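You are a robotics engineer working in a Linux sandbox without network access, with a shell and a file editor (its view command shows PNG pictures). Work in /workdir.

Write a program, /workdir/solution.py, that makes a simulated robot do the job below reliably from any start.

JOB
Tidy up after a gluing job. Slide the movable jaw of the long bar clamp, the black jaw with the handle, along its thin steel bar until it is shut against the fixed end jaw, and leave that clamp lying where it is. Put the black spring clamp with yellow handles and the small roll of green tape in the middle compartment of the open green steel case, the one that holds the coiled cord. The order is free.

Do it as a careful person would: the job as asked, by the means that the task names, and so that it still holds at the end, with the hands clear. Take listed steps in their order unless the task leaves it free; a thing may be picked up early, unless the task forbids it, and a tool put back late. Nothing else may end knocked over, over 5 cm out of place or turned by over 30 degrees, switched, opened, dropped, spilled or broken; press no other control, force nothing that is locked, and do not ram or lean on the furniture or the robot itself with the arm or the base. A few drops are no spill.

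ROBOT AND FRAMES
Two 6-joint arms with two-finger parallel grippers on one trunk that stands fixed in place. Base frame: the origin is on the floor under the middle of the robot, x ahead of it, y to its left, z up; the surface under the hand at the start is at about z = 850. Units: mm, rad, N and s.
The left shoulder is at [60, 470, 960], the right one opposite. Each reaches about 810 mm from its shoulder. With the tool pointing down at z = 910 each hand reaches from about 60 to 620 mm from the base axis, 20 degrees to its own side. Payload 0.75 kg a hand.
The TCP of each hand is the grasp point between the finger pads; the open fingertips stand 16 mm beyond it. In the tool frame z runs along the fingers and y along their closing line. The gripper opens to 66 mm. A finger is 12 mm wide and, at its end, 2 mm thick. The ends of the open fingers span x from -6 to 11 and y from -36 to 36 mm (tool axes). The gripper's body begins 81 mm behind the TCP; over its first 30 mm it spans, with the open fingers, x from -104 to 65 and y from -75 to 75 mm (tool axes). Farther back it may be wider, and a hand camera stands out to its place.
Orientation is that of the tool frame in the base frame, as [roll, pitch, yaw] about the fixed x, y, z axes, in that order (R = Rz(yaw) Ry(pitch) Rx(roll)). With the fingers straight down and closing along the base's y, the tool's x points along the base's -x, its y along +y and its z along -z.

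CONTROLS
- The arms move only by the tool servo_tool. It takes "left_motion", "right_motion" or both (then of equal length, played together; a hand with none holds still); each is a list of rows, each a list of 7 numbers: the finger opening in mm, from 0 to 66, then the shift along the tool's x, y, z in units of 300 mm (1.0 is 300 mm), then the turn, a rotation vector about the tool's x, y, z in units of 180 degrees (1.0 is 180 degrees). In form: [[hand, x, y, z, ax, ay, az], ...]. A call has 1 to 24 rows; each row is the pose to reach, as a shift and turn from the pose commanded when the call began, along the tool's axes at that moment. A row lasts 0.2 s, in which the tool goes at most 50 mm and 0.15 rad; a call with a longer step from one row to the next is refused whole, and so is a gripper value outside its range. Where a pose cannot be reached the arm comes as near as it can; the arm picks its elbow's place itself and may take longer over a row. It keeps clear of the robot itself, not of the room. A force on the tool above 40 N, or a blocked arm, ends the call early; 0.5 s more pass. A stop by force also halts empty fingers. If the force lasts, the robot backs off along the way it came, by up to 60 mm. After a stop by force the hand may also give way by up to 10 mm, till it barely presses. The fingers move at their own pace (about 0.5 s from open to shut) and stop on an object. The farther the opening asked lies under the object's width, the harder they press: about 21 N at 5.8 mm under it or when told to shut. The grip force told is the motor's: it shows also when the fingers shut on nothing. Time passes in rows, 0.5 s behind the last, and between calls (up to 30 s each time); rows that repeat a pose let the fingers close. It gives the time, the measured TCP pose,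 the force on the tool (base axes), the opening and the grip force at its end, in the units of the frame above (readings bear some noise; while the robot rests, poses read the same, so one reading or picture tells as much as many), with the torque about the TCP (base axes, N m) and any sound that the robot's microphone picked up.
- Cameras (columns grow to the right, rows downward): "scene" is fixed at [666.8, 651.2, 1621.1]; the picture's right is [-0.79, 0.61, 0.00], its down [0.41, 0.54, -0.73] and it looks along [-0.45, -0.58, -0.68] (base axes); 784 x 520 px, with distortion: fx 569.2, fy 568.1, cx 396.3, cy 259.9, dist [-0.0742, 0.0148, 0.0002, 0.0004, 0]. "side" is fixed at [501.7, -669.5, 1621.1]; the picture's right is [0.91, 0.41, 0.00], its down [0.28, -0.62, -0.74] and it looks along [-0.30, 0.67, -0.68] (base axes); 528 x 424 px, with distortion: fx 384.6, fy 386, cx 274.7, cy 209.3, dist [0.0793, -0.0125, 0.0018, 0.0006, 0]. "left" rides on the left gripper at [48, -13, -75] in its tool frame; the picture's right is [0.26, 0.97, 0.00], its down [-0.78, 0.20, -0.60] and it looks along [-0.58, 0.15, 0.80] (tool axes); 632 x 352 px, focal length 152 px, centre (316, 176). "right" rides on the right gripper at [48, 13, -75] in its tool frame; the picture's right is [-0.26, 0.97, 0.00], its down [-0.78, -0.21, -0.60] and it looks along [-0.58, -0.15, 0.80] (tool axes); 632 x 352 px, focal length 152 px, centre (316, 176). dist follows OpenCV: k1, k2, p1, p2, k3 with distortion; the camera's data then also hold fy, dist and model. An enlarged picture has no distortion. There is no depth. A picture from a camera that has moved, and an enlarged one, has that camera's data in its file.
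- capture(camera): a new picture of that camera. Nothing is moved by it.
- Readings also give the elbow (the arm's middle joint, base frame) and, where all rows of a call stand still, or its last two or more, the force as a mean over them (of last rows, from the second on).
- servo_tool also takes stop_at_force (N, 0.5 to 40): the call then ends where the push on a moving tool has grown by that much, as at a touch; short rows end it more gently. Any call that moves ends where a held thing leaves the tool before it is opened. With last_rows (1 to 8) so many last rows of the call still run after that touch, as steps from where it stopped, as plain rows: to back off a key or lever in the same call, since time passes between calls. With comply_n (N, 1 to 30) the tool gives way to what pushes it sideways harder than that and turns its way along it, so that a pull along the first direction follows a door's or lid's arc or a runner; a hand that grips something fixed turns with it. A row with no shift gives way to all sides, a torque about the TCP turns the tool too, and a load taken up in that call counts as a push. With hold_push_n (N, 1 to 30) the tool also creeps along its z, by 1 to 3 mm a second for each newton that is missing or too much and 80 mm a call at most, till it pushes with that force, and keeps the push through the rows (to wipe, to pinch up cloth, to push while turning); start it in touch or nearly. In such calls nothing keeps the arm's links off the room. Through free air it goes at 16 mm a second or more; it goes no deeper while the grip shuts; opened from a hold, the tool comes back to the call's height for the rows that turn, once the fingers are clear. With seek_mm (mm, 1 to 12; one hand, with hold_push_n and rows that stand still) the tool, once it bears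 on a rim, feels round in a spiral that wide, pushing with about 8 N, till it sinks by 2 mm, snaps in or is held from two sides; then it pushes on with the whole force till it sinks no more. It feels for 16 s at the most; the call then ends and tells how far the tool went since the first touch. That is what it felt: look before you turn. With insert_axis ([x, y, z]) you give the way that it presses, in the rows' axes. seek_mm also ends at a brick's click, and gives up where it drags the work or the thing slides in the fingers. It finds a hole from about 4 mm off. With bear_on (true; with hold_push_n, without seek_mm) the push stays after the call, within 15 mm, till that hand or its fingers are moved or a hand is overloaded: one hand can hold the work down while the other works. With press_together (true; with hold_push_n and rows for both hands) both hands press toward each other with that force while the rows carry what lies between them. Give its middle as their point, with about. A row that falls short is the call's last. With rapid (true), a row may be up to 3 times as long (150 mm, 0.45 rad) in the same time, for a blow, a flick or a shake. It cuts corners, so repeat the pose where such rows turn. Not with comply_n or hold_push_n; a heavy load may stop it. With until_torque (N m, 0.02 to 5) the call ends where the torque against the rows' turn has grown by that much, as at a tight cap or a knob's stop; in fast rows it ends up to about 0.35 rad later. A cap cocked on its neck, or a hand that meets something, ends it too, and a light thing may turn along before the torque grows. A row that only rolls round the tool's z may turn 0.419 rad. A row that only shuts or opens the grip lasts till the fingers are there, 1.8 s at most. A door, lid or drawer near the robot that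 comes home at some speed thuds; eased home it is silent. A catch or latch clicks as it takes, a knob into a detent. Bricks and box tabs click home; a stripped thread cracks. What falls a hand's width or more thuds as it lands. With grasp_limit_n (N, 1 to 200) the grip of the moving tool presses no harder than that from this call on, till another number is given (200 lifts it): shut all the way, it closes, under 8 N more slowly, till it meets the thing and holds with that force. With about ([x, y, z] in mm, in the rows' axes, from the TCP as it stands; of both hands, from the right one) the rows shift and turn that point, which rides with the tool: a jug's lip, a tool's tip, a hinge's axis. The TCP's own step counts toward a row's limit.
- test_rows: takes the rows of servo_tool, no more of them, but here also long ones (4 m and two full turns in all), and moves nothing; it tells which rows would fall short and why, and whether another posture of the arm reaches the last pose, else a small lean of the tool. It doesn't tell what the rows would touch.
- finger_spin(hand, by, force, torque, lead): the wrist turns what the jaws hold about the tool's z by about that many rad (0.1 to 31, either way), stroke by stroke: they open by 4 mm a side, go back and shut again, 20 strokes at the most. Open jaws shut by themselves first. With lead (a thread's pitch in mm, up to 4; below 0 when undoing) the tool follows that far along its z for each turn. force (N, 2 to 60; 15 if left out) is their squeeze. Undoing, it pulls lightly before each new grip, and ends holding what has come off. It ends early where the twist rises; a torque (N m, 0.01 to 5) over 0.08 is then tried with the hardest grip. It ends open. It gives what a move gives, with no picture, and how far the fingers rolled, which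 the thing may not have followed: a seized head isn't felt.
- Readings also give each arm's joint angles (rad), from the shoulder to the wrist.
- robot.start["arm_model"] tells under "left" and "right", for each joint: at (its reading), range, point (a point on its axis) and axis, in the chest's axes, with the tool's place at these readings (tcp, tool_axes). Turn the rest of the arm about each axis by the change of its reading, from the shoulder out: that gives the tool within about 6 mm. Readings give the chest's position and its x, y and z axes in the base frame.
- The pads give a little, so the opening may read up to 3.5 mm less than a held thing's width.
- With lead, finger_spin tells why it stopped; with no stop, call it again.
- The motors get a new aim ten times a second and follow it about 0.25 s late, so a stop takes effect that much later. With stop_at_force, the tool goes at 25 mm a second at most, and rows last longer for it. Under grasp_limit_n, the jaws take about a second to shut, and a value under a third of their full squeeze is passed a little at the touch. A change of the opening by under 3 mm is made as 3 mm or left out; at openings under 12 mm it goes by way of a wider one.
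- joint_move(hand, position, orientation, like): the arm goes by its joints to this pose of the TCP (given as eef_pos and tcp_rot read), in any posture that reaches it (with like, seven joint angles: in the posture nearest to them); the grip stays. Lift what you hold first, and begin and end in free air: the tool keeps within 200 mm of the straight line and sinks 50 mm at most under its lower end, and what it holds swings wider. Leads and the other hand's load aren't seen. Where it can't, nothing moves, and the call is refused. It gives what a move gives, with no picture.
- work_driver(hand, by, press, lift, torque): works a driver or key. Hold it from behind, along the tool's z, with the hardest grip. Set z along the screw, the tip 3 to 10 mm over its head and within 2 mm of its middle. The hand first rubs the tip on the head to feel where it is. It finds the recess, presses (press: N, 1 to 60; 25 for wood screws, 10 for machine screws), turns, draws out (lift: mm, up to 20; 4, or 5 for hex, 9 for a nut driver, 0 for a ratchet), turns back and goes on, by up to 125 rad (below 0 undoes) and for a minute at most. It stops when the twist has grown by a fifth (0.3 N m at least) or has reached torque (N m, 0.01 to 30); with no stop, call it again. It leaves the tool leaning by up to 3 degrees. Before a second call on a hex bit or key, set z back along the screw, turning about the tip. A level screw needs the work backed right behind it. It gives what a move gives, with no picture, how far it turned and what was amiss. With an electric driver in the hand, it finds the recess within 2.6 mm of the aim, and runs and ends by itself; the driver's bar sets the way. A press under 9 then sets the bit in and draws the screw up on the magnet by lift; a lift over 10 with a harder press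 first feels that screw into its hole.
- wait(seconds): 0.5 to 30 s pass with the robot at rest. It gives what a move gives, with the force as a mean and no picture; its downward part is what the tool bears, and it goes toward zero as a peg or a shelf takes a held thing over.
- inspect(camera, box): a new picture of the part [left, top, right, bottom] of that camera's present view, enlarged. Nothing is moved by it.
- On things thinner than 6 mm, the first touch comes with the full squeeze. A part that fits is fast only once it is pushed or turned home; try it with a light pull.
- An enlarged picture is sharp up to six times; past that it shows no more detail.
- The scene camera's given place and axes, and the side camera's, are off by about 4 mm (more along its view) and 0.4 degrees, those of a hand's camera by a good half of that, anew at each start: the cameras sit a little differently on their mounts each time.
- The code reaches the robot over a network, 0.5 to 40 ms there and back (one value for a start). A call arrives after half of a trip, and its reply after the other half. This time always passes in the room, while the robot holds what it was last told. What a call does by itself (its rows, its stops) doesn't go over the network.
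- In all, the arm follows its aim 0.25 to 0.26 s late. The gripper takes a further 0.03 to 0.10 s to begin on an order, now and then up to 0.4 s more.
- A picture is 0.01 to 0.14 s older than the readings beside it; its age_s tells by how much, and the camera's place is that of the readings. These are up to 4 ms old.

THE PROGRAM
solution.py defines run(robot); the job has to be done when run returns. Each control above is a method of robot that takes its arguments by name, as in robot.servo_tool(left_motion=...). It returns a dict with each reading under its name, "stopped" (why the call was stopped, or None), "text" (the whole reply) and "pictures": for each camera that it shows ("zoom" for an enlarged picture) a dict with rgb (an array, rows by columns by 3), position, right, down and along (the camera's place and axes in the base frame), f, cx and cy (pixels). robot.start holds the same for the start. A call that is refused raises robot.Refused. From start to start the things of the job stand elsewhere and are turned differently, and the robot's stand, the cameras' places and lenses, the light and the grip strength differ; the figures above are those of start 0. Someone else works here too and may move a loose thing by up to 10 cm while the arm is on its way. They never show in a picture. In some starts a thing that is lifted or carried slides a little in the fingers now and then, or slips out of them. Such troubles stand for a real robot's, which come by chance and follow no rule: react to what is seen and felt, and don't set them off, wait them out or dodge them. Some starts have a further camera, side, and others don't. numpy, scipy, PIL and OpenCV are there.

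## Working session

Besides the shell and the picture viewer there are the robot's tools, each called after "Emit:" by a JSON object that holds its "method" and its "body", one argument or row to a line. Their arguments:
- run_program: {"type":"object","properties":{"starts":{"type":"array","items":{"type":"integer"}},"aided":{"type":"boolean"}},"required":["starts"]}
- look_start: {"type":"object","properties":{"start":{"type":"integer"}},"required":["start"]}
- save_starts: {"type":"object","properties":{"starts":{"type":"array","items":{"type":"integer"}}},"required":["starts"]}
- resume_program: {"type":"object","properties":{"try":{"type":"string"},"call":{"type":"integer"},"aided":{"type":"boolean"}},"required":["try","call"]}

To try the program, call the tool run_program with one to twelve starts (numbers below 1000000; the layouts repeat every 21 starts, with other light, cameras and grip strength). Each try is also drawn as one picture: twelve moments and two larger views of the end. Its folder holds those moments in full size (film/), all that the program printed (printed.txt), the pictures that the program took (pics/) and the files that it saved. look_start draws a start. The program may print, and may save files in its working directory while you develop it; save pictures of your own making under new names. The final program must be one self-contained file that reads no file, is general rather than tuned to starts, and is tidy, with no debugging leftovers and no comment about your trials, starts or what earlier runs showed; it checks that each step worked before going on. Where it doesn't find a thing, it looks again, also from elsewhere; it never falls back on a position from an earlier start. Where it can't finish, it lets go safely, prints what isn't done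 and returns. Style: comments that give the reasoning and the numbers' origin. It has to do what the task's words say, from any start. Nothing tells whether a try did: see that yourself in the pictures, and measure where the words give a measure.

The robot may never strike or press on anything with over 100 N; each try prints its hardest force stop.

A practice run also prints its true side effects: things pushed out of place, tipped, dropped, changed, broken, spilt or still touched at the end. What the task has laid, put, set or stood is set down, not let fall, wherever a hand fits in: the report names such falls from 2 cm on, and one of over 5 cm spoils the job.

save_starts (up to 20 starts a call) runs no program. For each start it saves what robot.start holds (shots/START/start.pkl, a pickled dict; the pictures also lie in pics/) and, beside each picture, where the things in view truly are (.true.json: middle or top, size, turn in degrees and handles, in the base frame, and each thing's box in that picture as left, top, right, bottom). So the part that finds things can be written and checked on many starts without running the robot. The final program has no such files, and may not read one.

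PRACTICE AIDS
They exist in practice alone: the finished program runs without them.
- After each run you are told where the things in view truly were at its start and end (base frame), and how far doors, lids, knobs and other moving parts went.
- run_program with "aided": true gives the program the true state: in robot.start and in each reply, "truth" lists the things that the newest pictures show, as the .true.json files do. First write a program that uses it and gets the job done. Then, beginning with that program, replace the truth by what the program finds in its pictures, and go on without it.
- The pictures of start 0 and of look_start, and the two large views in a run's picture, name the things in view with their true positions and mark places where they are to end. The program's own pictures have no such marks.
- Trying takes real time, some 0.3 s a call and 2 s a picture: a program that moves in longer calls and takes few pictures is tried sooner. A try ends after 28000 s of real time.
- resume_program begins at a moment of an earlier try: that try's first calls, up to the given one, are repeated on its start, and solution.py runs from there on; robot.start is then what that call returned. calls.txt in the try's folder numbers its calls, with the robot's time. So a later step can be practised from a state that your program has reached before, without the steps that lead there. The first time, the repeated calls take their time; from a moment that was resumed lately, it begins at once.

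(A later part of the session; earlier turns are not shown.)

View /workdir/dev/tmp.png

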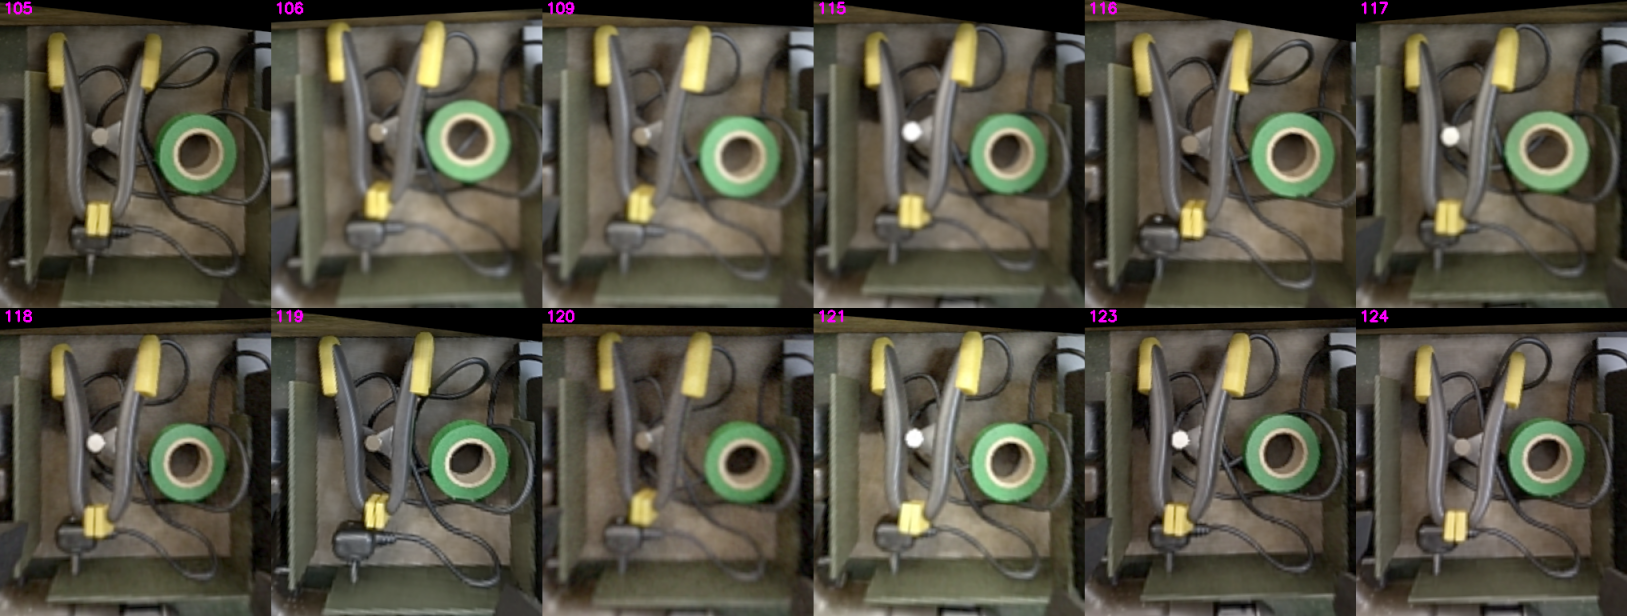

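```bash
cd /workdir && for s in 2 5; do echo == $s; n=$(grep -n "held thing left" runs/012_start$s/log.txt | grep PRINT | tail -1 | cut -d: -f1); sed -n "$((n-7)),$((n+5))p" runs/012_start$s/log.txt | grep -v "PRINT\|  ! " | sed 's/q7.*//; s/| B.*//' | cut -c1-150; done; grep -h "^grip l 0.0\|^grip r 0.0" runs/01[23]*/log.txt | awk '{print $5,$6}' | sort -n | awk '{printf "%s/%s ", $1,$2}'
```

```text
== 2
  * take left G([[13.3 -1.2 28.1] yaw -0 lean [  6.9 -22.9]] o66 w54) P(531.0,76.0,296.6d,g0.0,z850) -> None 0.0s
    truth T 377,444,870 y-11.0 t4 | S 551,87,862 y-64.0 t1 
  * pick left spring clamp G([[13.3 -1.2 28.1] yaw -0 lean [  6.9 -22.9]] o66 w54) -> P(531.0,76.0,296.6d,g0.0,z850) 1.0s
mv l t=90.3 by [ 0.  0. 75.] to [[535.2  62.7 953.3] yaw -64 lean [-19.8 -18.9]] err [ -3.8   3.8 -36.2] 3.7d F [ -0.4   0.4 -10.5] w 55.4 
mv l t=91.2 by [ 3.8 -3.8 36.2] to [[535.2  62.7 953.3] yaw -64 lean [-19.8 -18.9]] err [-0.1  0.1  0.9] 0.2d F [ 5.9 -5.7 -6. ] w 55.4 
mv l t=93.2 by [-113.4   -0.3   -0.9] to [[421.8  62.6 953.3] yaw -24 lean [ -3.  -23.8]] err [36.7 -0.3 10.9] 11.2d F [-3.1  3.7 -2.3] w 0.0 
grip l 12.0 -> 11.9 0.1 [[458.9  62.5 964.5] yaw -35 lean [ -8.8 -24.1]]
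mv l t=95.5 by [-2.6 -4.  43. ] to [[ 456.3   58.6 1007.5] yaw -35 lean [ -8.8 -24.1]] err [  2.1   3.4 -10.8] 1.1d F [-3.8  5.8 -8.1] w 11.9 
mv l t=96.2 by [-2.1 -3.4 10.8] to [[ 456.3   58.6 1007.5] yaw -35 lean [ -8.8 -24.1]] err [ 0.7  0.2 -6. ] 0.8d F [ 2.3 -2.1 -6.4] w 11.9 
  * release left -> None 0.0s
    truth T 377,444,870 y-11.0 t4 | S 514,89,862 y-49.0 t2 
== 5
  * take left G([[14.2  0.  24.1] yaw -0 lean [ -0.  -28.6]] o66 w54) P(600.0,106.0,311.1d,g0.0,z850) -> None 0.0s
    truth T 474,491,872 y-92.0 t6 | S 604,126,862 y-48.0 t1 
  * pick left spring clamp G([[14.2  0.  24.1] yaw -0 lean [ -0.  -28.6]] o66 w54) -> P(600.0,106.0,311.1d,g0.0,z850) 0.9s
mv l t=92.4 by [ 0.  0. 75.] to [[610.8  95.6 949.5] yaw -49 lean [-23.2 -22. ]] err [ -2.4   0.8 -35.7] 3.0d F [ 5.9 -3.  -7.4] w 55.0 
mv l t=93.3 by [ 2.4 -0.8 35.7] to [[610.8  95.6 949.5] yaw -49 lean [-23.2 -22. ]] err [-1.2  0.1 -0.5] 0.1d F [ 1.   0.8 -9.4] w 55.0 
mv l t=95.5 by [-105.7   28.7    0.5] to [[503.8 124.4 949.5] yaw -27 lean [-12.6 -25.7]] err [21.5 -4.3  9.6] 4.4d F [ 4.5 -3.5  2.5] w 0.0 
grip l 12.0 -> 12.0 0.1 [[525.4 120.1 959.1] yaw -31 lean [-14.9 -26.4]]
mv l t=97.7 by [-0.4 -0.6 43. ] to [[ 525.   119.5 1002.1] yaw -31 lean [-14.9 -26.4]] err [  0.4   1.  -16.9] 1.8d F [ 0.6  0.1 -8.2] w 12.0 
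mv l t=98.6 by [-0.4 -1.  16.9] to [[ 525.   119.5 1002.1] yaw -31 lean [-14.9 -26.4]] err [-1.6 -1.   1.2] 0.5d F [ 3.4 -4.1 -3.7] w 12.0 
  * release left -> None 0.0s
    truth T 474,491,872 y-92.0 t6 | S 592,121,862 y-41.0 t2 
12.8/27.1 12.8/28.1 12.8/29.2 12.8/32.8 12.8/32.9 12.9/31.3 13.0/21.1 13.2/31.3 13.2/32.5 13.3/19.8 13.3/32.7 13.3/33.0 13.6/29.6 13.6/32.7 13.6/32.9 13.6/33.0 13.6/33.1 13.6/33.3 13.6/34.0 13.7/26.3 13.7/33.1 15.2/32.7 15.4/32.5 15.6/32.6 15.9/28.2 16.4/32.1 16.6/33.1 17.6/19.5 17.6/26.9 17.6/30.0 17.6/33.0 17.6/33.1 17.6/33.3 17.6/33.3 17.7/26.8 17.7/27.2 17.7/29.9 17.7/32.6 17.7/32.9 17.7/33.1 17.7/33.3 17.7/33.4 17.7/33.4 17.8/20.6 17.8/30.8 17.8/32.2 17.8/33.2 17.8/33.3 53.6/26.8 54.7/33.1 54.8/32.8 54.9/33.0 55.0/32.7 55.2/33.0 55.2/33.1 55.3/31.8 55.4/20.3 55.4/28.8 55.4/33.2 55.4/33.3 55.5/32.9 55.6/29.8 55.7/20.9 55.8/20.0 55.8/27.4 55.8/32.7 55.9/26.9 55.9/33.0 56.0/32.8 56.0/33.0 56.2/20.1 56.2/33.1 56.3/33.0 56.3/33.2 56.4/29.7 56.4/30.2 56.4/30.8 56.4/33.2 56.4/33.4 56.5/29.9 56.5/33.1 56.6/20.8 56.6/33.5 56.7/32.6 56.7/32.8 56.8/30.8 56.9/19.6 56.9/27.2 
```

```bash
cd /workdir && for f in runs/01[23]*/log.txt; do echo -n "$(basename $(dirname $f) | sed 's/.*start//'): p$(grep -c '\* push' $f) $(grep 'follow_clamp' $f | sed 's/.*-> //' | grep -o 'g[-0-9.]*,z850) m=[0-9.]*\|None' | sed 's/,z850) m=/\//' | tr '\n' ' ') stops $(grep -c 'stopped in' $f) nofix $(grep -c 'fix=False' $f); "; done; echo; n=$(grep -n "\* push" runs/013_start105/log.txt | head -1 | cut -d: -f1); sed -n "$((n-15)),$((n))p" runs/013_start105/log.txt | sed 's/q7 [-0-9.]* //; s/yaw.*\] err/ err/' | cut -c1-170
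```

```text
17: p1 g134.1/0.97 g133.8/1.02 g1.8/1.03  stops 3 nofix 5; 2: p1 g132.2/1.01 g134.7/1.03 g1.0/1.11  stops 6 nofix 3; 20: p1 g133.0/1.02 g135.0/1.13 g0.3/1.15  stops 0 nofix 4; 3: p1 g133.0/1.11 g136.5/1.06 g0.4/1.21  stops 0 nofix 2; 5: p1 g135.1/0.99 g135.4/1.05 g1.0/1.09  stops 6 nofix 6; 6: p1 g135.0/0.94 g133.5/1.01 g0.5/1.09  stops 0 nofix 2; 7: p1 g132.5/1.03 g134.6/1.08 g1.2/1.18  stops 0 nofix 2; 8: p1 g133.5/1.06 g135.2/1.08 g0.6/1.15  stops 0 nofix 2; 9: p1 g135.6/1.10 g135.8/1.13 g1.1/1.18  stops 0 nofix 2; 105: p1 g137.8/1.12 g137.0/1.16 g2.8/1.25  stops 0 nofix 2; 106: p1 g133.0/1.00 g133.5/1.09 g1.4/1.15  stops 0 nofix 3; 109: p1 g134.7/1.08 g135.2/1.06 g0.2/1.18  stops 0 nofix 2; 115: p1 g133.8/1.07 g133.8/1.07 g0.8/1.17  stops 0 nofix 2; 116: p1 g133.6/1.14 g135.4/1.13 g2.5/1.24  stops 0 nofix 2; 117: p1 g132.6/1.09 g134.0/1.07 g0.5/1.14  stops 0 nofix 2; 118: p1 g138.5/1.04 g137.6/1.02 g1.3/1.08  stops 0 nofix 3; 119: p1 g135.7/1.05 g135.5/1.07 g0.7/1.14  stops 0 nofix 2; 120: p1 g133.9/1.13 g135.1/1.10 g0.5/1.17  stops 0 nofix 2; 121: p1 g135.5/1.07 g135.8/0.95 g2.4/1.16  stops 1 nofix 4; 123: p1 g131.0/1.00 g130.7/0.99 g0.0/1.13  stops 1 nofix 3; 124: p1 g132.3/0.97 g134.6/1.03 g0.2/1.11  stops 0 nofix 2; 
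mv r t=139.3 by [ 1.8 -3.4 -0.6] to [[ 314.7 -272.1  905. ]  err [-1.5 -0.3 -3.4] 0.4d F [4.  4.6 4.3] w 0.0 st 353   
mv r t=140.0 by [1.5 0.3 3.4] to [[ 314.7 -272.1  905. ]  err [-1.  -2.8 -3.5] 0.5d F [-1.2  0.  -1.7] w 0.0 st 353   
mv r t=140.9 by [  0.5   1.3 -12. ] to [[ 314.2 -273.5  889.5]  err [2.5 1.4 4.8] 0.9d F [2.2 1.4 7. ] w 0.0 st 349   
mv r t=141.9 by [ -2.2  -0.6 -12. ] to [[ 314.5 -272.8  882.3]  err [ 0.5 -0.8 -0.2] 0.2d F [2.3 1.8 6.4] w 0.0 st 346   
mv r t=142.6 by [-0.3  1.5 -6.1] to [[ 314.7 -272.1  876. ]  err [-0.3 -0.9  0.2] 0.3d F [3.  0.6 7. ] w 0.0 st 343   
mv r t=144.5 by [  0.2 -34.6  -0.2] to [[ 314.6 -307.6  876. ]  err [-2.1  7.8 -5. ] 1.0d F [ 9.7 15.4  3.9] w 0.0 st 327   oth [ 333.  -106.4  880.4]
mv r t=146.6 by [  1.9 -43.3   5. ] to [[ 314.5 -343.1  876. ]  err [-1.  -2.5 -2.5] 0.8d F [13.2 12.4 -3.9] w 0.0 st 310   oth [ 331.9 -107.4  880.2]
mv r t=148.4 by [  0.8 -33.    2.5] to [[ 314.3 -378.6  876. ]  err [-0.3 -0.3 -0.5] 0.4d F [12.9  9.9 -5.8] w 0.0 st 298   oth [ 331.6 -107.6  880.1]
mv r t=150.3 by [  0.1 -35.2   0.5] to [[ 314.2 -414.1  876. ]  err [-0.2  0.7 -0. ] 0.2d F [13.3  9.7 -5.7] w 0.0 st 288   oth [ 331.3 -107.7  880.2]
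mv r t=151.2 by [ 0.2 -8.9  0. ] to [[ 314.2 -422.3  876. ]  err [0.3 0.8 0.7] 0.2d F [14.   8.8 -5.1] w 0.0 st 288   oth [ 331.4 -107.7  880.1]
mv r t=151.9 by [-0.3 -4.8 -0.7] to [[ 314.2 -426.3  876. ]  err [0.4 2.9 1. ] 0.4d F [14.1 13.8 -4.9] w 0.0 st 287   oth [ 329.2 -109.3  880.1]
mv r t=152.7 by [-0.4 -6.9 -1. ] to [[ 314.1 -430.3  876. ]  err [-0.6  4.   1.1] 1.0d F [11.4 19.2  1. ] w 0.0 st 286   oth [ 325.3 -112.   881. ]
mv r t=153.8 by [ 0. 12.  0.] to [[ 313.6 -414.2  877.1]  err [ -0.  -10.7   0. ] 1.2d F [ 6.8  2.8 -0.2] w 0.0 st 286   
mv r t=154.8 by [ 0.  10.7 -0. ] to [[ 313.6 -414.2  877.1]  err [-1.3 -3.9  0.2] 0.9d F [-4.5 -2.9 -2.3] w 0.0 st 286   
mv r t=155.7 by [ 0.  0. 50.] to [[ 312.2 -418.2  927.3]  err [-3.1  1.8 -6.9] 1.2d F [-1.1 -1.5 -8.8] w 0.0 st 307   
  * push right left -> None 0.4s
```

```bash
cd /workdir && ls && wc -l src/* && cat src/a_head.py src/b_see.py
```

```text
__pycache__
build.sh
dev
pics
runs
shots
solution.py
src
start0
   92 src/a_head.py
  493 src/b_see.py
  260 src/c_hand.py
  141 src/d_plan.py
  439 src/e_job.py
   81 src/z_debug.py
 1506 total
"""Tidy up after a gluing job: stow the tape and the spring clamp, shut the bar clamp.

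Seeing.  The scene camera's picture, laid flat on the bench, is the map in which everything is
measured.  A hand lies up to 6 degrees and some millimetres off its readings, so each picture from
a hand is matched to the mottled bench top in that map, which tells where the hand truly is.
Things are found by fitting their solid shapes to the colours in a picture.

Doing.  The left hand takes the tape by its wall and the spring clamp across its pivot and sets
them down in the case.  What lies too far out for an upright hand is first fetched nearer.  The
bar clamp slides on the bench more easily than its jaw does on the bar, so the left hand holds the
bar while the right hand pushes the jaw shut.

Units are mm, rad and N, in the base frame unless said otherwise.
"""
import contextlib
import functools
import itertools
from collections import namedtuple

import cv2
import numpy as np
from scipy.optimize import least_squares
from scipy.spatial import ConvexHull
from scipy.spatial.transform import Rotation

BENCH = 850.0                            # height of the bench top
WORKSPACE = (150, 860, -760, 760)        # x and y limits of what the two arms can reach on it
UP = np.array([0.0, 0.0, 1.0])


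class Trouble(Exception):
    """A step could not be carried out."""


# ---------------------------------------------------------------------------------- geometry

def turn(rotvec):
    return Rotation.from_rotvec(rotvec).as_matrix()


def rotvec(matrix):
    return Rotation.from_matrix(matrix).as_rotvec()


def spin(angle):
    c, s = np.cos(angle), np.sin(angle)
    return np.array([[c, -s, 0.0], [s, c, 0.0], [0.0, 0.0, 1.0]])


def wrap(angle):
    return (angle + np.pi) % (2 * np.pi) - np.pi


def heading(angle):
    return np.array([np.cos(angle), np.sin(angle), 0.0])


def length(vector):
    return float(np.linalg.norm(vector))


def box(x0, x1, y0, y1, z0, z1):
    return np.array(list(itertools.product((x0, x1), (y0, y1), (z0, z1))), float)


def disc(radius, *heights):
    angles = np.linspace(0, 2 * np.pi, 24, endpoint=False)
    return np.array([radius * heading(a) + z * UP for z in heights for a in angles])


def rod(start, end, width, z0, z1):
    """A lying rod of oval section between two points (x, y)."""
    along = np.subtract(end, start)
    across = heading(np.arctan2(along[1], along[0]) + np.pi / 2)
    angles = np.linspace(0, 2 * np.pi, 8, endpoint=False)
    return np.array([np.append(p, (z0 + z1) / 2) + width / 2 * np.cos(a) * across
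                     + (z1 - z0) / 2 * np.sin(a) * UP for p in (start, end) for a in angles])


class Place(namedtuple("Place", "x y yaw gap z", defaults=(0.0, BENCH))):
    """How a thing lies: its origin, its turn, the bar clamp's opening, and its underside's height."""

    @property
    def origin(self):
        return np.array([self.x, self.y, self.z])

    def to_base(self, points):
        return np.asarray(points, float) @ spin(self.yaw).T + self.origin

    def to_local(self, points):
        return (np.asarray(points, float) - self.origin) @ spin(self.yaw)


# ---------------------------------------------------------------------------------- pictures

def flat_grid(region, z, step):
    x, y = np.meshgrid(np.arange(region[0], region[1], step), np.arange(region[2], region[3], step),
                       indexing="ij")
    return np.dstack([x, y, np.full(x.shape, z)]).astype(float)


def around(point, radius):
    """The part of the workspace within a square about a point."""
    return (int(np.clip(point[0] - radius, WORKSPACE[0], WORKSPACE[1] - 100)),
            int(np.clip(point[0] + radius, WORKSPACE[0] + 100, WORKSPACE[1])),
            int(np.clip(point[1] - radius, WORKSPACE[2], WORKSPACE[3] - 100)),
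            int(np.clip(point[1] + radius, WORKSPACE[2] + 100, WORKSPACE[3])))


def sample(image, pixels):
    """The image's values at a two-dimensional array of pixels; 0 outside it."""
    pixels = pixels.astype(np.float32)
    return cv2.remap(image, pixels[..., 0], pixels[..., 1], cv2.INTER_LINEAR)


def fill(canvas, pixels, value):
    """Paints the convex hull of some pixels, to a sixteenth of a pixel."""
    corners = np.round(np.clip(pixels, -3e4, 3e4) * 16).astype(np.int32)
    cv2.fillConvexPoly(canvas, cv2.convexHull(corners), value, shift=4)


def summit(values):
    return np.unravel_index(values.argmax(), values.shape)


class View:
    """A picture with its camera's place, and a mask of the pixels that nothing known covers."""

    def __init__(self, picture):
        self.rgb = picture["rgb"]
        self.position = np.array(picture["position"], float)
        self.axes = np.array([picture[name] for name in ("right", "down", "along")], float)
        self.focal = np.array([picture["f"], picture.get("fy", picture["f"])])
        self.centre = np.array([picture["cx"], picture["cy"]]) - 0.5     # as an array index
        self.dist = picture.get("dist")
        self.free = np.ones(self.rgb.shape[:2], np.float32)
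        self.log = np.log(self.rgb.astype(np.float32) + 8)      # the 8 tames the grain in the dark
        self._colours = {}

    def project(self, points):
        local = (np.asarray(points, float) - self.position) @ self.axes.T
        depth = np.maximum(local[..., 2], 1.0)
        x, y = local[..., 0] / depth, local[..., 1] / depth
        if self.dist is not None:
            k1, k2, p1, p2, k3 = self.dist
            r2 = np.minimum(x * x + y * y, 1.5)     # the lens model folds back far outside the picture
            gain = 1 + r2 * (k1 + r2 * (k2 + r2 * k3))
            x, y = (x * gain + 2 * p1 * x * y + p2 * (r2 + 2 * x * x),
                    y * gain + p1 * (r2 + 2 * y * y) + 2 * p2 * x * y)
        return np.stack([x, y], -1) * self.focal + self.centre

    def shift(self, rotation, offset):
        """Turns the camera about its own place, and moves it."""
        self.axes = self.axes @ rotation.T
        self.position = self.position + offset

    def colour(self, name):
        """Per pixel, from -1 (surely not) to 1 (surely) this colour; 0 where it is hidden.

        Ratios of channels don't change with the brightness.  Each limit lies midway between the
        colour and its nearest rival, as the cameras render them.  In logs, green over red is 0.2
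        to 0.55 on the tape, 0.1 to 0.45 on the lid and below -0.1 on the bench.  That plus green
        over blue is about 0.55 on yellow plastic and up to 0.25 on wood, cork and sawdust.
        """
        if name not in self._colours:
            red, green, blue = np.moveaxis(self.log, 2, 0)
            if name == "green":
                value = np.minimum(green - red - 0.06, green - blue - 0.08) / 0.1
            elif name == "hole":        # of the tape, which tells it from a green sponge
                value = -self.colour("green")
            elif name == "yellow":
                value = np.minimum.reduce([(2 * green - red - blue - 0.33) / 0.12,
                                           (red - green + 0.12) / 0.08, (green - np.log(62)) / 0.25])
            elif name == "black":
                value = np.minimum((0.55 - self.redness()) / 0.25, (red - green + 0.2) / 0.08)
            else:
                value = np.minimum(self.redness() - 0.5, 2.1 - self.redness()) / 0.25      # bare bench
            self._colours[name] = (np.clip(value, -1, 1) * self.free).astype(np.float32)
        return self._colours[name]

    def redness(self):
        """Red less green, in counts, as a share of the bench's: under 0.5 on black plastic, whether
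        it mirrors the bench or gleams, and over 2 on wood and cork.  What is brighter than the
        bench's own sheen (1.7 times its median) is first dimmed to that."""
        pixels = self.project(flat_grid(WORKSPACE, BENCH, 8))
        seen = sample(self.rgb, pixels)[sample(self.free, pixels) > 0.99].astype(float)
        brown = seen[seen[:, 0] > 1.12 * seen[:, 1] + 1]
        usual = np.median(brown, axis=0) if len(brown) else (100, 78)
        red, green, _ = np.moveaxis(cv2.GaussianBlur(self.rgb.astype(np.float32), (0, 0), 0.7), 2, 0)
        return (red - green) / (usual[0] - usual[1]) / np.maximum(green / (1.7 * usual[1]), 1)

    def hide(self, solids):
        """Marks what these convex solids cover as unknown."""
        covered = np.zeros(self.free.shape, np.uint8)
        for points in solids:
            if ((points - self.position) @ self.axes[2]).max() > 1:
                fill(covered, self.project(points), 1)
        self.free = self.free * (1 - cv2.dilate(covered, np.ones((5, 5), np.uint8)))
        self._colours = {}
        return self

    def contrast(self, pixels, across):
        """From 0 to 1, how strongly the picture changes from one side of each pixel to the other."""
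        if "smooth" not in self._colours:
            self._colours["smooth"] = cv2.GaussianBlur(self.log, (0, 0), 0.8)
        smooth = self._colours["smooth"]
        step = sample(smooth, pixels + across) - sample(smooth, pixels - across)
        seen = np.minimum(sample(self.free, pixels + across), sample(self.free, pixels - across))
        return np.tanh(np.linalg.norm(step, axis=-1)) * (seen > 0.99)


class BenchMap:
    """The grain of the bench top at 1 px a mm, by which a hand's camera finds its own place."""

    PATCH = 18          # half the side of a matched patch: a few of the bench's blotches

    def __init__(self):
        self.grid = flat_grid(WORKSPACE, BENCH, 1.0)
        self.grain = np.zeros(self.grid.shape[:2], np.float32)
        self.focal = np.zeros(self.grid.shape[:2])      # of the sharpest view so far; 0 if unseen

    def add(self, view):
        grain, seen = self.flatten(view, self.grid)
        better = (cv2.erode(seen.astype(np.uint8), np.ones((5, 5), np.uint8)) > 0) & (view.focal[0] >= self.focal)
        self.grain[better], self.focal[better] = grain[better], view.focal[0]

    @staticmethod
    def flatten(view, grid):
        """The details of 1 to 7 mm: shading and gloss, which differ between cameras, are coarser."""
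        pixels = view.project(grid)
        sight = view.position - grid
        distance = np.linalg.norm(sight, axis=2)
        warm = sample(view.log[..., 0] - view.log[..., 1], pixels)
        seen = ((sample(view.free, pixels) > 0.99) & (cv2.blur(warm, (5, 5)) > 0.05)
                & (sight[..., 2] > 0.33 * distance) & (distance < 3.5 * view.focal[0]))
        grey, weight = sample(view.log.mean(2), pixels), seen.astype(np.float32)

        def blurred(sigma):
            return (cv2.GaussianBlur(grey * weight, (0, 0), sigma)
                    / np.maximum(cv2.GaussianBlur(weight, (0, 0), sigma), 1e-3))

        return np.tanh((blurred(1.2) - blurred(7)) / 0.08) * weight, seen

    def matches(self, view, reach):
        """Pairs of bench points: where the view puts a patch, and where the map has it."""
        depth = (view.position[2] - BENCH) / max(-view.axes[2, 2], 0.7)
        x0, x1, y0, y1 = around(view.position + depth * view.axes[2], 380)
        window = np.s_[x0 - WORKSPACE[0]:x1 - WORKSPACE[0], y0 - WORKSPACE[2]:y1 - WORKSPACE[2]]
        grid, known, reference = self.grid[window], self.focal[window] > 0, self.grain[window]
        grain, seen = self.flatten(view, grid)
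        half, rim = self.PATCH, self.PATCH + reach
        cover = cv2.blur((seen & known).astype(np.float32), (2 * half + 1, 2 * half + 1))
        spots = np.argwhere(cover[rim:-rim:10, rim:-rim:10] > 0.8) * 10 + rim
        pairs = []
        for i, j in spots[::1 + len(spots) // 350]:
            likeness = cv2.matchTemplate(reference[i - rim:i + rim + 1, j - rim:j + rim + 1],
                                         grain[i - half:i + half + 1, j - half:j + half + 1],
                                         cv2.TM_CCOEFF_NORMED)
            a, b = summit(likeness)
            if likeness[a, b] > 0.4 and 0 < min(a, b) and max(a, b) < 2 * reach:
                fine = [0.5 * (low - high) / (low - 2 * top + high - 1e-9)      # a parabola's tip
                        for low, top, high in (likeness[a - 1:a + 2, b], likeness[a, b - 1:b + 2])]
                pairs.append([grid[i, j], grid[i, j] + [a - reach + fine[0], b - reach + fine[1], 0]])
        return np.array(pairs).reshape(-1, 2, 3)

    def align(self, view, angle_doubt, place_doubt):
        """Moves the view's camera to where it truly is.  Returns the turn and shift, or None.

        The doubts are how far it may be off; they hold it where the bench says too little.
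        """
        start = view.position, view.axes
        change = np.zeros(6)
        first_reach = int(min(16 + 0.13 * (start[0][2] - BENCH), 45))       # 16 mm and 7 degrees
        for reach, slack in ((first_reach, 3.5), (8, 1.8), (4, 1.2)):
            pairs = self.matches(view, reach)
            if len(pairs) >= 20:
                _, agree = cv2.findHomography(pairs[:, 0, :2], pairs[:, 1, :2], cv2.RANSAC, slack)
                pairs = pairs[agree.ravel() > 0]
            if len(pairs) < 20:
                break
            rays = (pairs[:, 0] - view.position) @ turn(change[:3])

            def misfit(trial):
                sight, eye = rays @ turn(trial[:3]).T, start[0] + trial[3:]
                miss = eye + sight * (BENCH - eye[2]) / sight[:, 2:] - pairs[:, 1]
                # Neighbouring patches overlap and err alike, so each counts for a third only.
                return np.r_[miss[:, :2].ravel() / 3, trial[:3] / angle_doubt, trial[3:] / place_doubt]

            change = least_squares(misfit, change, loss="soft_l1", x_scale=[0.01] * 3 + [1] * 3).x
            view.position, view.axes = start
            view.shift(turn(change[:3]), change[3:])
        else:
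            if length(change[:3]) < 0.2 and length(change[3:]) < 30:
                return turn(change[:3]), change[3:]
        view.position, view.axes = start
        return None


# ------------------------------------------------------------------------------------ things
# Each thing is a list of convex parts (corner points, colour), measured from enlarged pictures.

def tape_parts():
    """62 mm across and 19 high; the green begins outside the card core, 19 mm from the axis."""
    return [(disc(31, 0, 19), "green"), (disc(19, 19), "hole")]


def spring_parts():
    """Origin at the pivot, x toward the nose; yellow are the nose's pads and the two handles."""
    parts = [(box(u, u + 11, -8, 8, 2, 22), "yellow") for u in (47, 58)]
    for side in (-1, 1):
        bends = [(58, 11 * side), (40, 18.5 * side), (0, 21 * side), (-36, 28 * side), (-74, 35 * side)]
        parts += [(rod(a, b, 13, 1, 23), "black") for a, b in zip(bends, bends[1:])]
        grip = [(-37, 36 * side), (-74, 39 * side), (-82, 39 * side)]
        parts += [(rod(a, b, 12, 1, 23), "yellow") for a, b in zip(grip, grip[1:])]
    return parts


# The bar clamp: origin where the bar's middle line leaves the fixed jaw, y along the bar, both jaws
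# reaching out toward -x.  The gap is the way that the movable jaw's pad has still to go.
JAW_BACK, JAW_TOP = 38, 27          # from the pad's face to the movable jaw's back; the jaws' height
BAR_END, BAR_WIDTH, BAR_TOP = 400, 19, 17


def jaw_outlines(gap):
    return (-82, 10, -27, 0), (-75, 16, gap + 9, gap + JAW_BACK)


def clamp_parts(gap):
    """The fixed jaw, the movable jaw and the two lengths of its handle."""
    handle = [(17, gap + 29), (34, gap + 46), (39, gap + 112)]
    return ([(box(*outline, 0, JAW_TOP), "black") for outline in jaw_outlines(gap)]
            + [(rod(a, b, 15, 6, 22), "black") for a, b in zip(handle, handle[1:])])


def clamp_edges(gap):
    """The long edges of the bar, in halves, and the rims of the jaws' top faces."""
    edges = [((x, y, BAR_TOP), (x, y + BAR_END / 2, BAR_TOP))
             for x in (-BAR_WIDTH / 2, BAR_WIDTH / 2) for y in (0, BAR_END / 2)]
    for x0, x1, y0, y1 in np.add(jaw_outlines(gap), (1, -1, 1, -1)):      # they are rounded off
        corners = [(x, y, JAW_TOP) for x, y in ((x0, y0), (x1, y0), (x1, y1), (x0, y1))]
        edges += zip(corners, corners[1:] + corners[:1])
    return edges


def draw(view, parts, place, colours, margin=0):
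    """Draws a thing as the view would show it, each colour as its number from 1 on.
    Returns the window of the picture around it, and the drawing in that window."""
    solids = [place.to_base(points) for points, _ in parts]
    outlines = [view.project(points) for points in solids]
    size, every = np.array(view.free.shape[::-1]), np.vstack(outlines)
    low = np.clip(np.floor(every.min(0)) - margin, 0, size - 1).astype(int)
    high = np.clip(np.ceil(every.max(0)) + margin + 1, low + 1, size).astype(int)
    drawing = np.zeros((high - low)[::-1], np.uint8)
    for k in np.argsort([-length(points.mean(0) - view.position) for points in solids]):
        colour = parts[k][1]
        fill(drawing, outlines[k] - low, colours.index(colour) + 1 if colour in colours else 0)
    return np.s_[low[1]:high[1], low[0]:high[0]], drawing


def evidence(view, parts, place, colour):
    """The sum, over the pixels that a thing's parts of one colour would cover, of how surely they have it."""
    window, drawing = draw(view, parts, place, [colour])
    return view.colour(colour)[window][drawing > 0].sum()


Sighting = namedtuple("Sighting", "place match share")


def judge(view, parts, place, colours):
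    """The match is 1 where a thing's outline is full of its colours and the 12 mm around have none
    of the first, and about 0 for anything else.  The share is how much of it is in sight."""
    margin = int(np.clip(12 * view.focal[0] / length(place.origin - view.position), 3, 60))
    window, drawing = draw(view, parts, place, colours, margin)
    free, inside = view.free[window], drawing == 1

    def amount(colour, zone):
        return (view.colour(colour)[window][zone].sum() / max(free[zone].sum(), 1) + 1) / 2

    halo = (cv2.dilate(inside.astype(np.uint8), np.ones((2 * margin + 1,) * 2, np.uint8)) > 0) & ~inside
    match = min(amount(name, drawing == k + 1) for k, name in enumerate(colours)) - amount(colours[0], halo)
    share = np.mean([sample(view.free, view.project(place.to_base(points[None]))).mean()
                     for points, colour in parts if colour == colours[0]])
    return Sighting(place, match, share)


def edge_contrast(view, edges, place):
    """The mean contrast along some straight edges of a thing at this place."""
    ends = np.array(edges, float)
    along = np.linspace(0.02, 0.98, 50)[None, :, None]
    pixels = view.project(place.to_base(ends[:, :1] + along * (ends[:, 1:] - ends[:, :1])))
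    run = np.gradient(pixels, axis=1)
    across = run[..., ::-1] * [-1, 1] / np.maximum(np.linalg.norm(run, axis=2, keepdims=True), 1e-6)
    # An edge of steel shows as a bright line or as a step: either has a flank on one side.
    return float(np.mean([view.contrast(pixels + side * 0.8 * across, across) for side in (-1, 1)]))


def climb(score, place, steps):
    """Betters a place by trying each of its named fields up and down, in ever finer steps."""
    best = score(place)
    for scale in (1, 0.5, 0.25, 0.12):
        for _ in range(10):
            before = best
            for name, step in steps.items():
                for sign in (1, -1):
                    trial = place._replace(**{name: getattr(place, name) + sign * step * scale})
                    value = score(trial)
                    if value > best:
                        place, best = trial, value
                        break
            if best == before:
                break
    return place


def stencil(parts, colour, yaw, step):
    """A filter for a flattened view: the mean over the parts of one colour, less that around them."""
    shapes = [(points @ spin(yaw).T, name) for points, name in parts if name in (colour, "hole")]
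    half = int((max(np.linalg.norm(points[:, :2], axis=1).max() for points, _ in shapes) + 24) / step)
    body = np.zeros((2 * half + 1, 2 * half + 1), np.uint8)
    for points, name in shapes:
        fill(body, points[:, 1::-1] / step + half, int(name == colour))
    distance = cv2.distanceTransform(1 - body, cv2.DIST_L2, 3) * step
    ring = (distance > 8) & (distance < 22)         # a slanting view smears a thing by some 8 mm
    return (body / body.sum() - ring / ring.sum()).astype(np.float32)


def respond(view, pixels, parts, colour, yaws, step):
    """For each yaw and each point of a flat grid, how much it looks as if these parts lay there."""
    flat = (sample(view.colour(colour), pixels) + sample(view.free, pixels)) / 2
    return np.array([cv2.filter2D(flat, -1, stencil(parts, colour, yaw, step), borderType=cv2.BORDER_CONSTANT)
                     for yaw in yaws])


def best_guesses(responses, grid, yaws, count, apart):
    """The highest points of a stack of filter responses (one per yaw), well apart from each other."""
    top, guesses = responses.max(0), []
    for _ in range(count):
        i, j = summit(top)
        k = responses[:, i, j].argmax()
        guesses.append((top[i, j], Place(*grid[i, j, :2], yaws[k])))
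        top[np.linalg.norm(grid - grid[i, j], axis=2) < apart] = -np.inf
    return guesses


def best_of(sightings, least_match, least_share):
    good = [s for s in sightings if s.match > least_match and s.share > least_share]
    return max(good, key=lambda s: s.match * s.share, default=None)


def fit_loose(view, thing, guess):
    """Shadows pass for black, so only the bright colour tells just where the thing lies.  What that
    leaves open stays as guessed: each millimetre away from the guess costs a hundredth of the fit."""
    corners = np.vstack([points for points, _ in thing.parts])
    pixels = np.count_nonzero(draw(view, thing.parts, guess, thing.colours[:1])[1])

    def fit(trial):
        away = np.linalg.norm(trial.to_base(corners) - guess.to_base(corners), axis=1).mean()
        return evidence(view, thing.parts, trial, thing.colours[0]) - 0.01 * pixels * away

    return climb(fit, guess, {"x": 4, "y": 4} if thing.round else {"x": 4, "y": 4, "yaw": 0.06})


def follow_loose(view, thing, guess):
    """Finds a thing again close to where it should be, for which a glimpse of its colour will do."""
    return best_of([judge(view, thing.parts, fit_loose(view, thing, guess), thing.colours[:1])], 0.5, 0.15)


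def find_loose(view, thing, region=WORKSPACE, z=BENCH):
    """Looks for the tape or the spring clamp lying flat at height z.  Returns a Sighting or None."""
    step = 3.0
    grid = flat_grid(region, z + 16, step)
    pixels = view.project(grid)
    yaws = [0.0] if thing.round else np.radians(np.arange(0, 360, 6))
    responses = sum(respond(view, pixels, thing.parts, name, yaws, step) / (k + 1)
                    for k, name in enumerate(thing.colours))
    sightings = [judge(view, thing.parts, fit_loose(view, thing, guess._replace(z=z)), thing.colours)
                 for response, guess in best_guesses(responses, grid, yaws, 4, 30) if response > 0.2]
    return best_of(sightings, 0.55, 0.45)


def fit_clamp(view, place):
    """Its black brings the clamp within some millimetres, shadows and all; its edges do the rest."""
    place = climb(lambda trial: evidence(view, clamp_parts(trial.gap), trial, "black"), place,
                  {"x": 4, "y": 4, "yaw": 0.02, "gap": 4})
    bars = [Place(*place.to_base([aside, 0, 0])[:2], place.yaw + swing)
            for aside in np.arange(-12, 13, 1.5) for swing in np.radians(np.arange(-4, 4.1, 0.33))]
    yaw = max(bars, key=lambda bar: edge_contrast(view, clamp_edges(0)[:4], bar)).yaw
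    place = climb(lambda trial: evidence(view, clamp_parts(trial.gap), trial, "black"),
                  place._replace(yaw=yaw), {"x": 2, "y": 2, "gap": 2})

    def sharpness(trial):
        return edge_contrast(view, clamp_edges(trial.gap), trial)

    trials = [Place(*place.to_base([aside, fixed, 0])[:2], yaw, place.gap + movable - fixed)
              for aside, fixed, movable in itertools.product(np.arange(-8, 9, 2), repeat=3)]
    place = climb(sharpness, max(trials, key=sharpness), {"x": 1, "y": 1, "yaw": 0.005, "gap": 1})
    _, blackness, share = judge(view, clamp_parts(place.gap), place, ["black"])
    return Sighting(place, blackness + sharpness(place), share)


def follow_clamp(view, guess):
    """Finds the bar clamp again close to where it lay, its jaw anywhere; the handle may be hidden."""
    guess = max((guess._replace(gap=gap) for gap in range(0, 330, 6)),
                key=lambda trial: evidence(view, clamp_parts(trial.gap), trial, "black"))
    return best_of([fit_clamp(view, guess)], 0.87, 0.3)


def find_clamp(view):
    """Looks for the bar clamp: first for the movable jaw with its handle and the bar through it,
    then along the bar for the fixed jaw.  It lies on bare bench, unlike the black things in cases."""
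    step = 4.0
    grid = flat_grid(WORKSPACE, BENCH + 16, step)
    yaws = np.radians(np.arange(0, 360, 5))
    slider = clamp_parts(0.0)[1:] + [(box(-7, 7, -30, 150, 11, BAR_TOP), "black")]
    responses = respond(view, view.project(grid), slider, "black", yaws, step)
    sightings = []
    for _, guess in best_guesses(responses, grid, yaws, 10, 30):
        guess = climb(lambda trial: evidence(view, slider, trial, "black"), guess,
                      {"x": 4, "y": 4, "yaw": 0.04})
        ends = [Place(*guess.to_base([0, -gap, 0])[:2], guess.yaw, gap) for gap in range(0, 330, 6)]
        end = best_of([judge(view, clamp_parts(0.0)[:1], place, ["black"]) for place in ends], 0.25, 0.6)
        if end:
            pixels = view.project(end.place.to_base(flat_grid((-60, 60, 0, BAR_END), 0, 6)))
            if sample(view.colour("black"), pixels).sum() < 0:
                sightings.append(fit_clamp(view, end.place))
    return best_of([s for s in sightings if s.place.gap > -10], 0.87, 0.8)


# The case: origin under its middle, x toward the hinge, y along it toward the charger.
CASE_X, CASE_Y, CASE_TOP = 143, 199, 93
LID_EDGE = np.array([CASE_X + 146, 0, CASE_TOP + 243])      # 284 mm deep, opened by 121 degrees
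CASE_EDGES = ([((x, -CASE_Y, CASE_TOP), (x, CASE_Y, CASE_TOP)) for x in (-CASE_X, CASE_X)]
              + [((-CASE_X, y, CASE_TOP), (CASE_X, y, CASE_TOP)) for y in (-CASE_Y, CASE_Y)]
              + [((-100, -85, 64), (45, -85, 64)), ((63, -70, 62), (63, 85, 62))])     # dividers


def case_screens(place):
    """What of the case can hide things on the bench: its lid, and its walls from their height up."""
    lid = [[x, y, z] for x, _, z in ((CASE_X, 0, CASE_TOP), LID_EDGE) for y in (-CASE_Y, CASE_Y)]
    return [place.to_base(box(-CASE_X, CASE_X, -CASE_Y, CASE_Y, 30, CASE_TOP)), place.to_base(lid)]


def case_colours(view, place):
    """How green its lid is, and how little of the bench's brown shows within its rim."""
    u, v = np.meshgrid(np.linspace(0.05, 0.95, 14), np.linspace(-0.95, 0.95, 20))
    hinge = np.array([CASE_X, 0, CASE_TOP])
    sideways = v[..., None] * [0, CASE_Y, 0]
    lid = view.project(place.to_base(hinge + u[..., None] * (LID_EDGE - hinge) + sideways))
    top = view.project(place.to_base(hinge - u[..., None] * [2 * CASE_X, 0, 0] + sideways))
    brown = np.clip((view.log[..., 0] - view.log[..., 1] - 0.12) / 0.06, 0, 1)
    return float(sample(view.colour("green"), lid).mean()), float(sample(brown, top).mean())


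def find_case(view):
    """Looks for a rim of the case's size; the green lid tells it from other cases, and its back."""
    step = 4.0
    region = np.add(WORKSPACE, (-100, 0, -100, 100))
    grid = flat_grid(region, BENCH + CASE_TOP, step)
    pixels = view.project(grid)
    yaws = np.radians(np.arange(0, 180, 2))
    flanks = []
    for yaw in yaws:
        across = view.project(grid + heading(yaw)) - pixels
        across /= np.maximum(np.linalg.norm(across, axis=2, keepdims=True), 1e-6)
        flanks.append(cv2.blur(view.contrast(pixels, across), (2, 2)))
    half, responses = int(np.hypot(CASE_X, CASE_Y) / step) + 2, []
    for k, yaw in enumerate(yaws):
        response = 0
        for edges, flank in ((CASE_EDGES[:2], flanks[k]), (CASE_EDGES[2:4], flanks[k - len(yaws) // 2])):
            lines = np.zeros((2 * half + 1, 2 * half + 1), np.float32)
            for edge in edges:
                fill(lines, (np.array(edge) @ spin(yaw).T)[:, 1::-1] / step + half, 1.0)
            response += cv2.filter2D(flank, -1, lines / lines.sum(), borderType=cv2.BORDER_CONSTANT)
        responses.append(response)

    def merit(place):
        green, brown = case_colours(view, place)
        return edge_contrast(view, CASE_EDGES, place) + 0.2 * green - 0.3 * brown

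    guesses = [guess._replace(yaw=wrap(guess.yaw + flip)) for flip in (0, np.pi)
               for _, guess in best_guesses(np.array(responses), grid, yaws, 120, 14)]
    guesses = sorted(guesses, key=merit, reverse=True)[:12]
    steps = {"x": 4, "y": 4, "yaw": 0.02}
    place = max((climb(lambda trial: edge_contrast(view, CASE_EDGES, trial), g, steps) for g in guesses), key=merit)
    return best_of([Sighting(place, merit(place), 1.0)], 0.4, 0)
```

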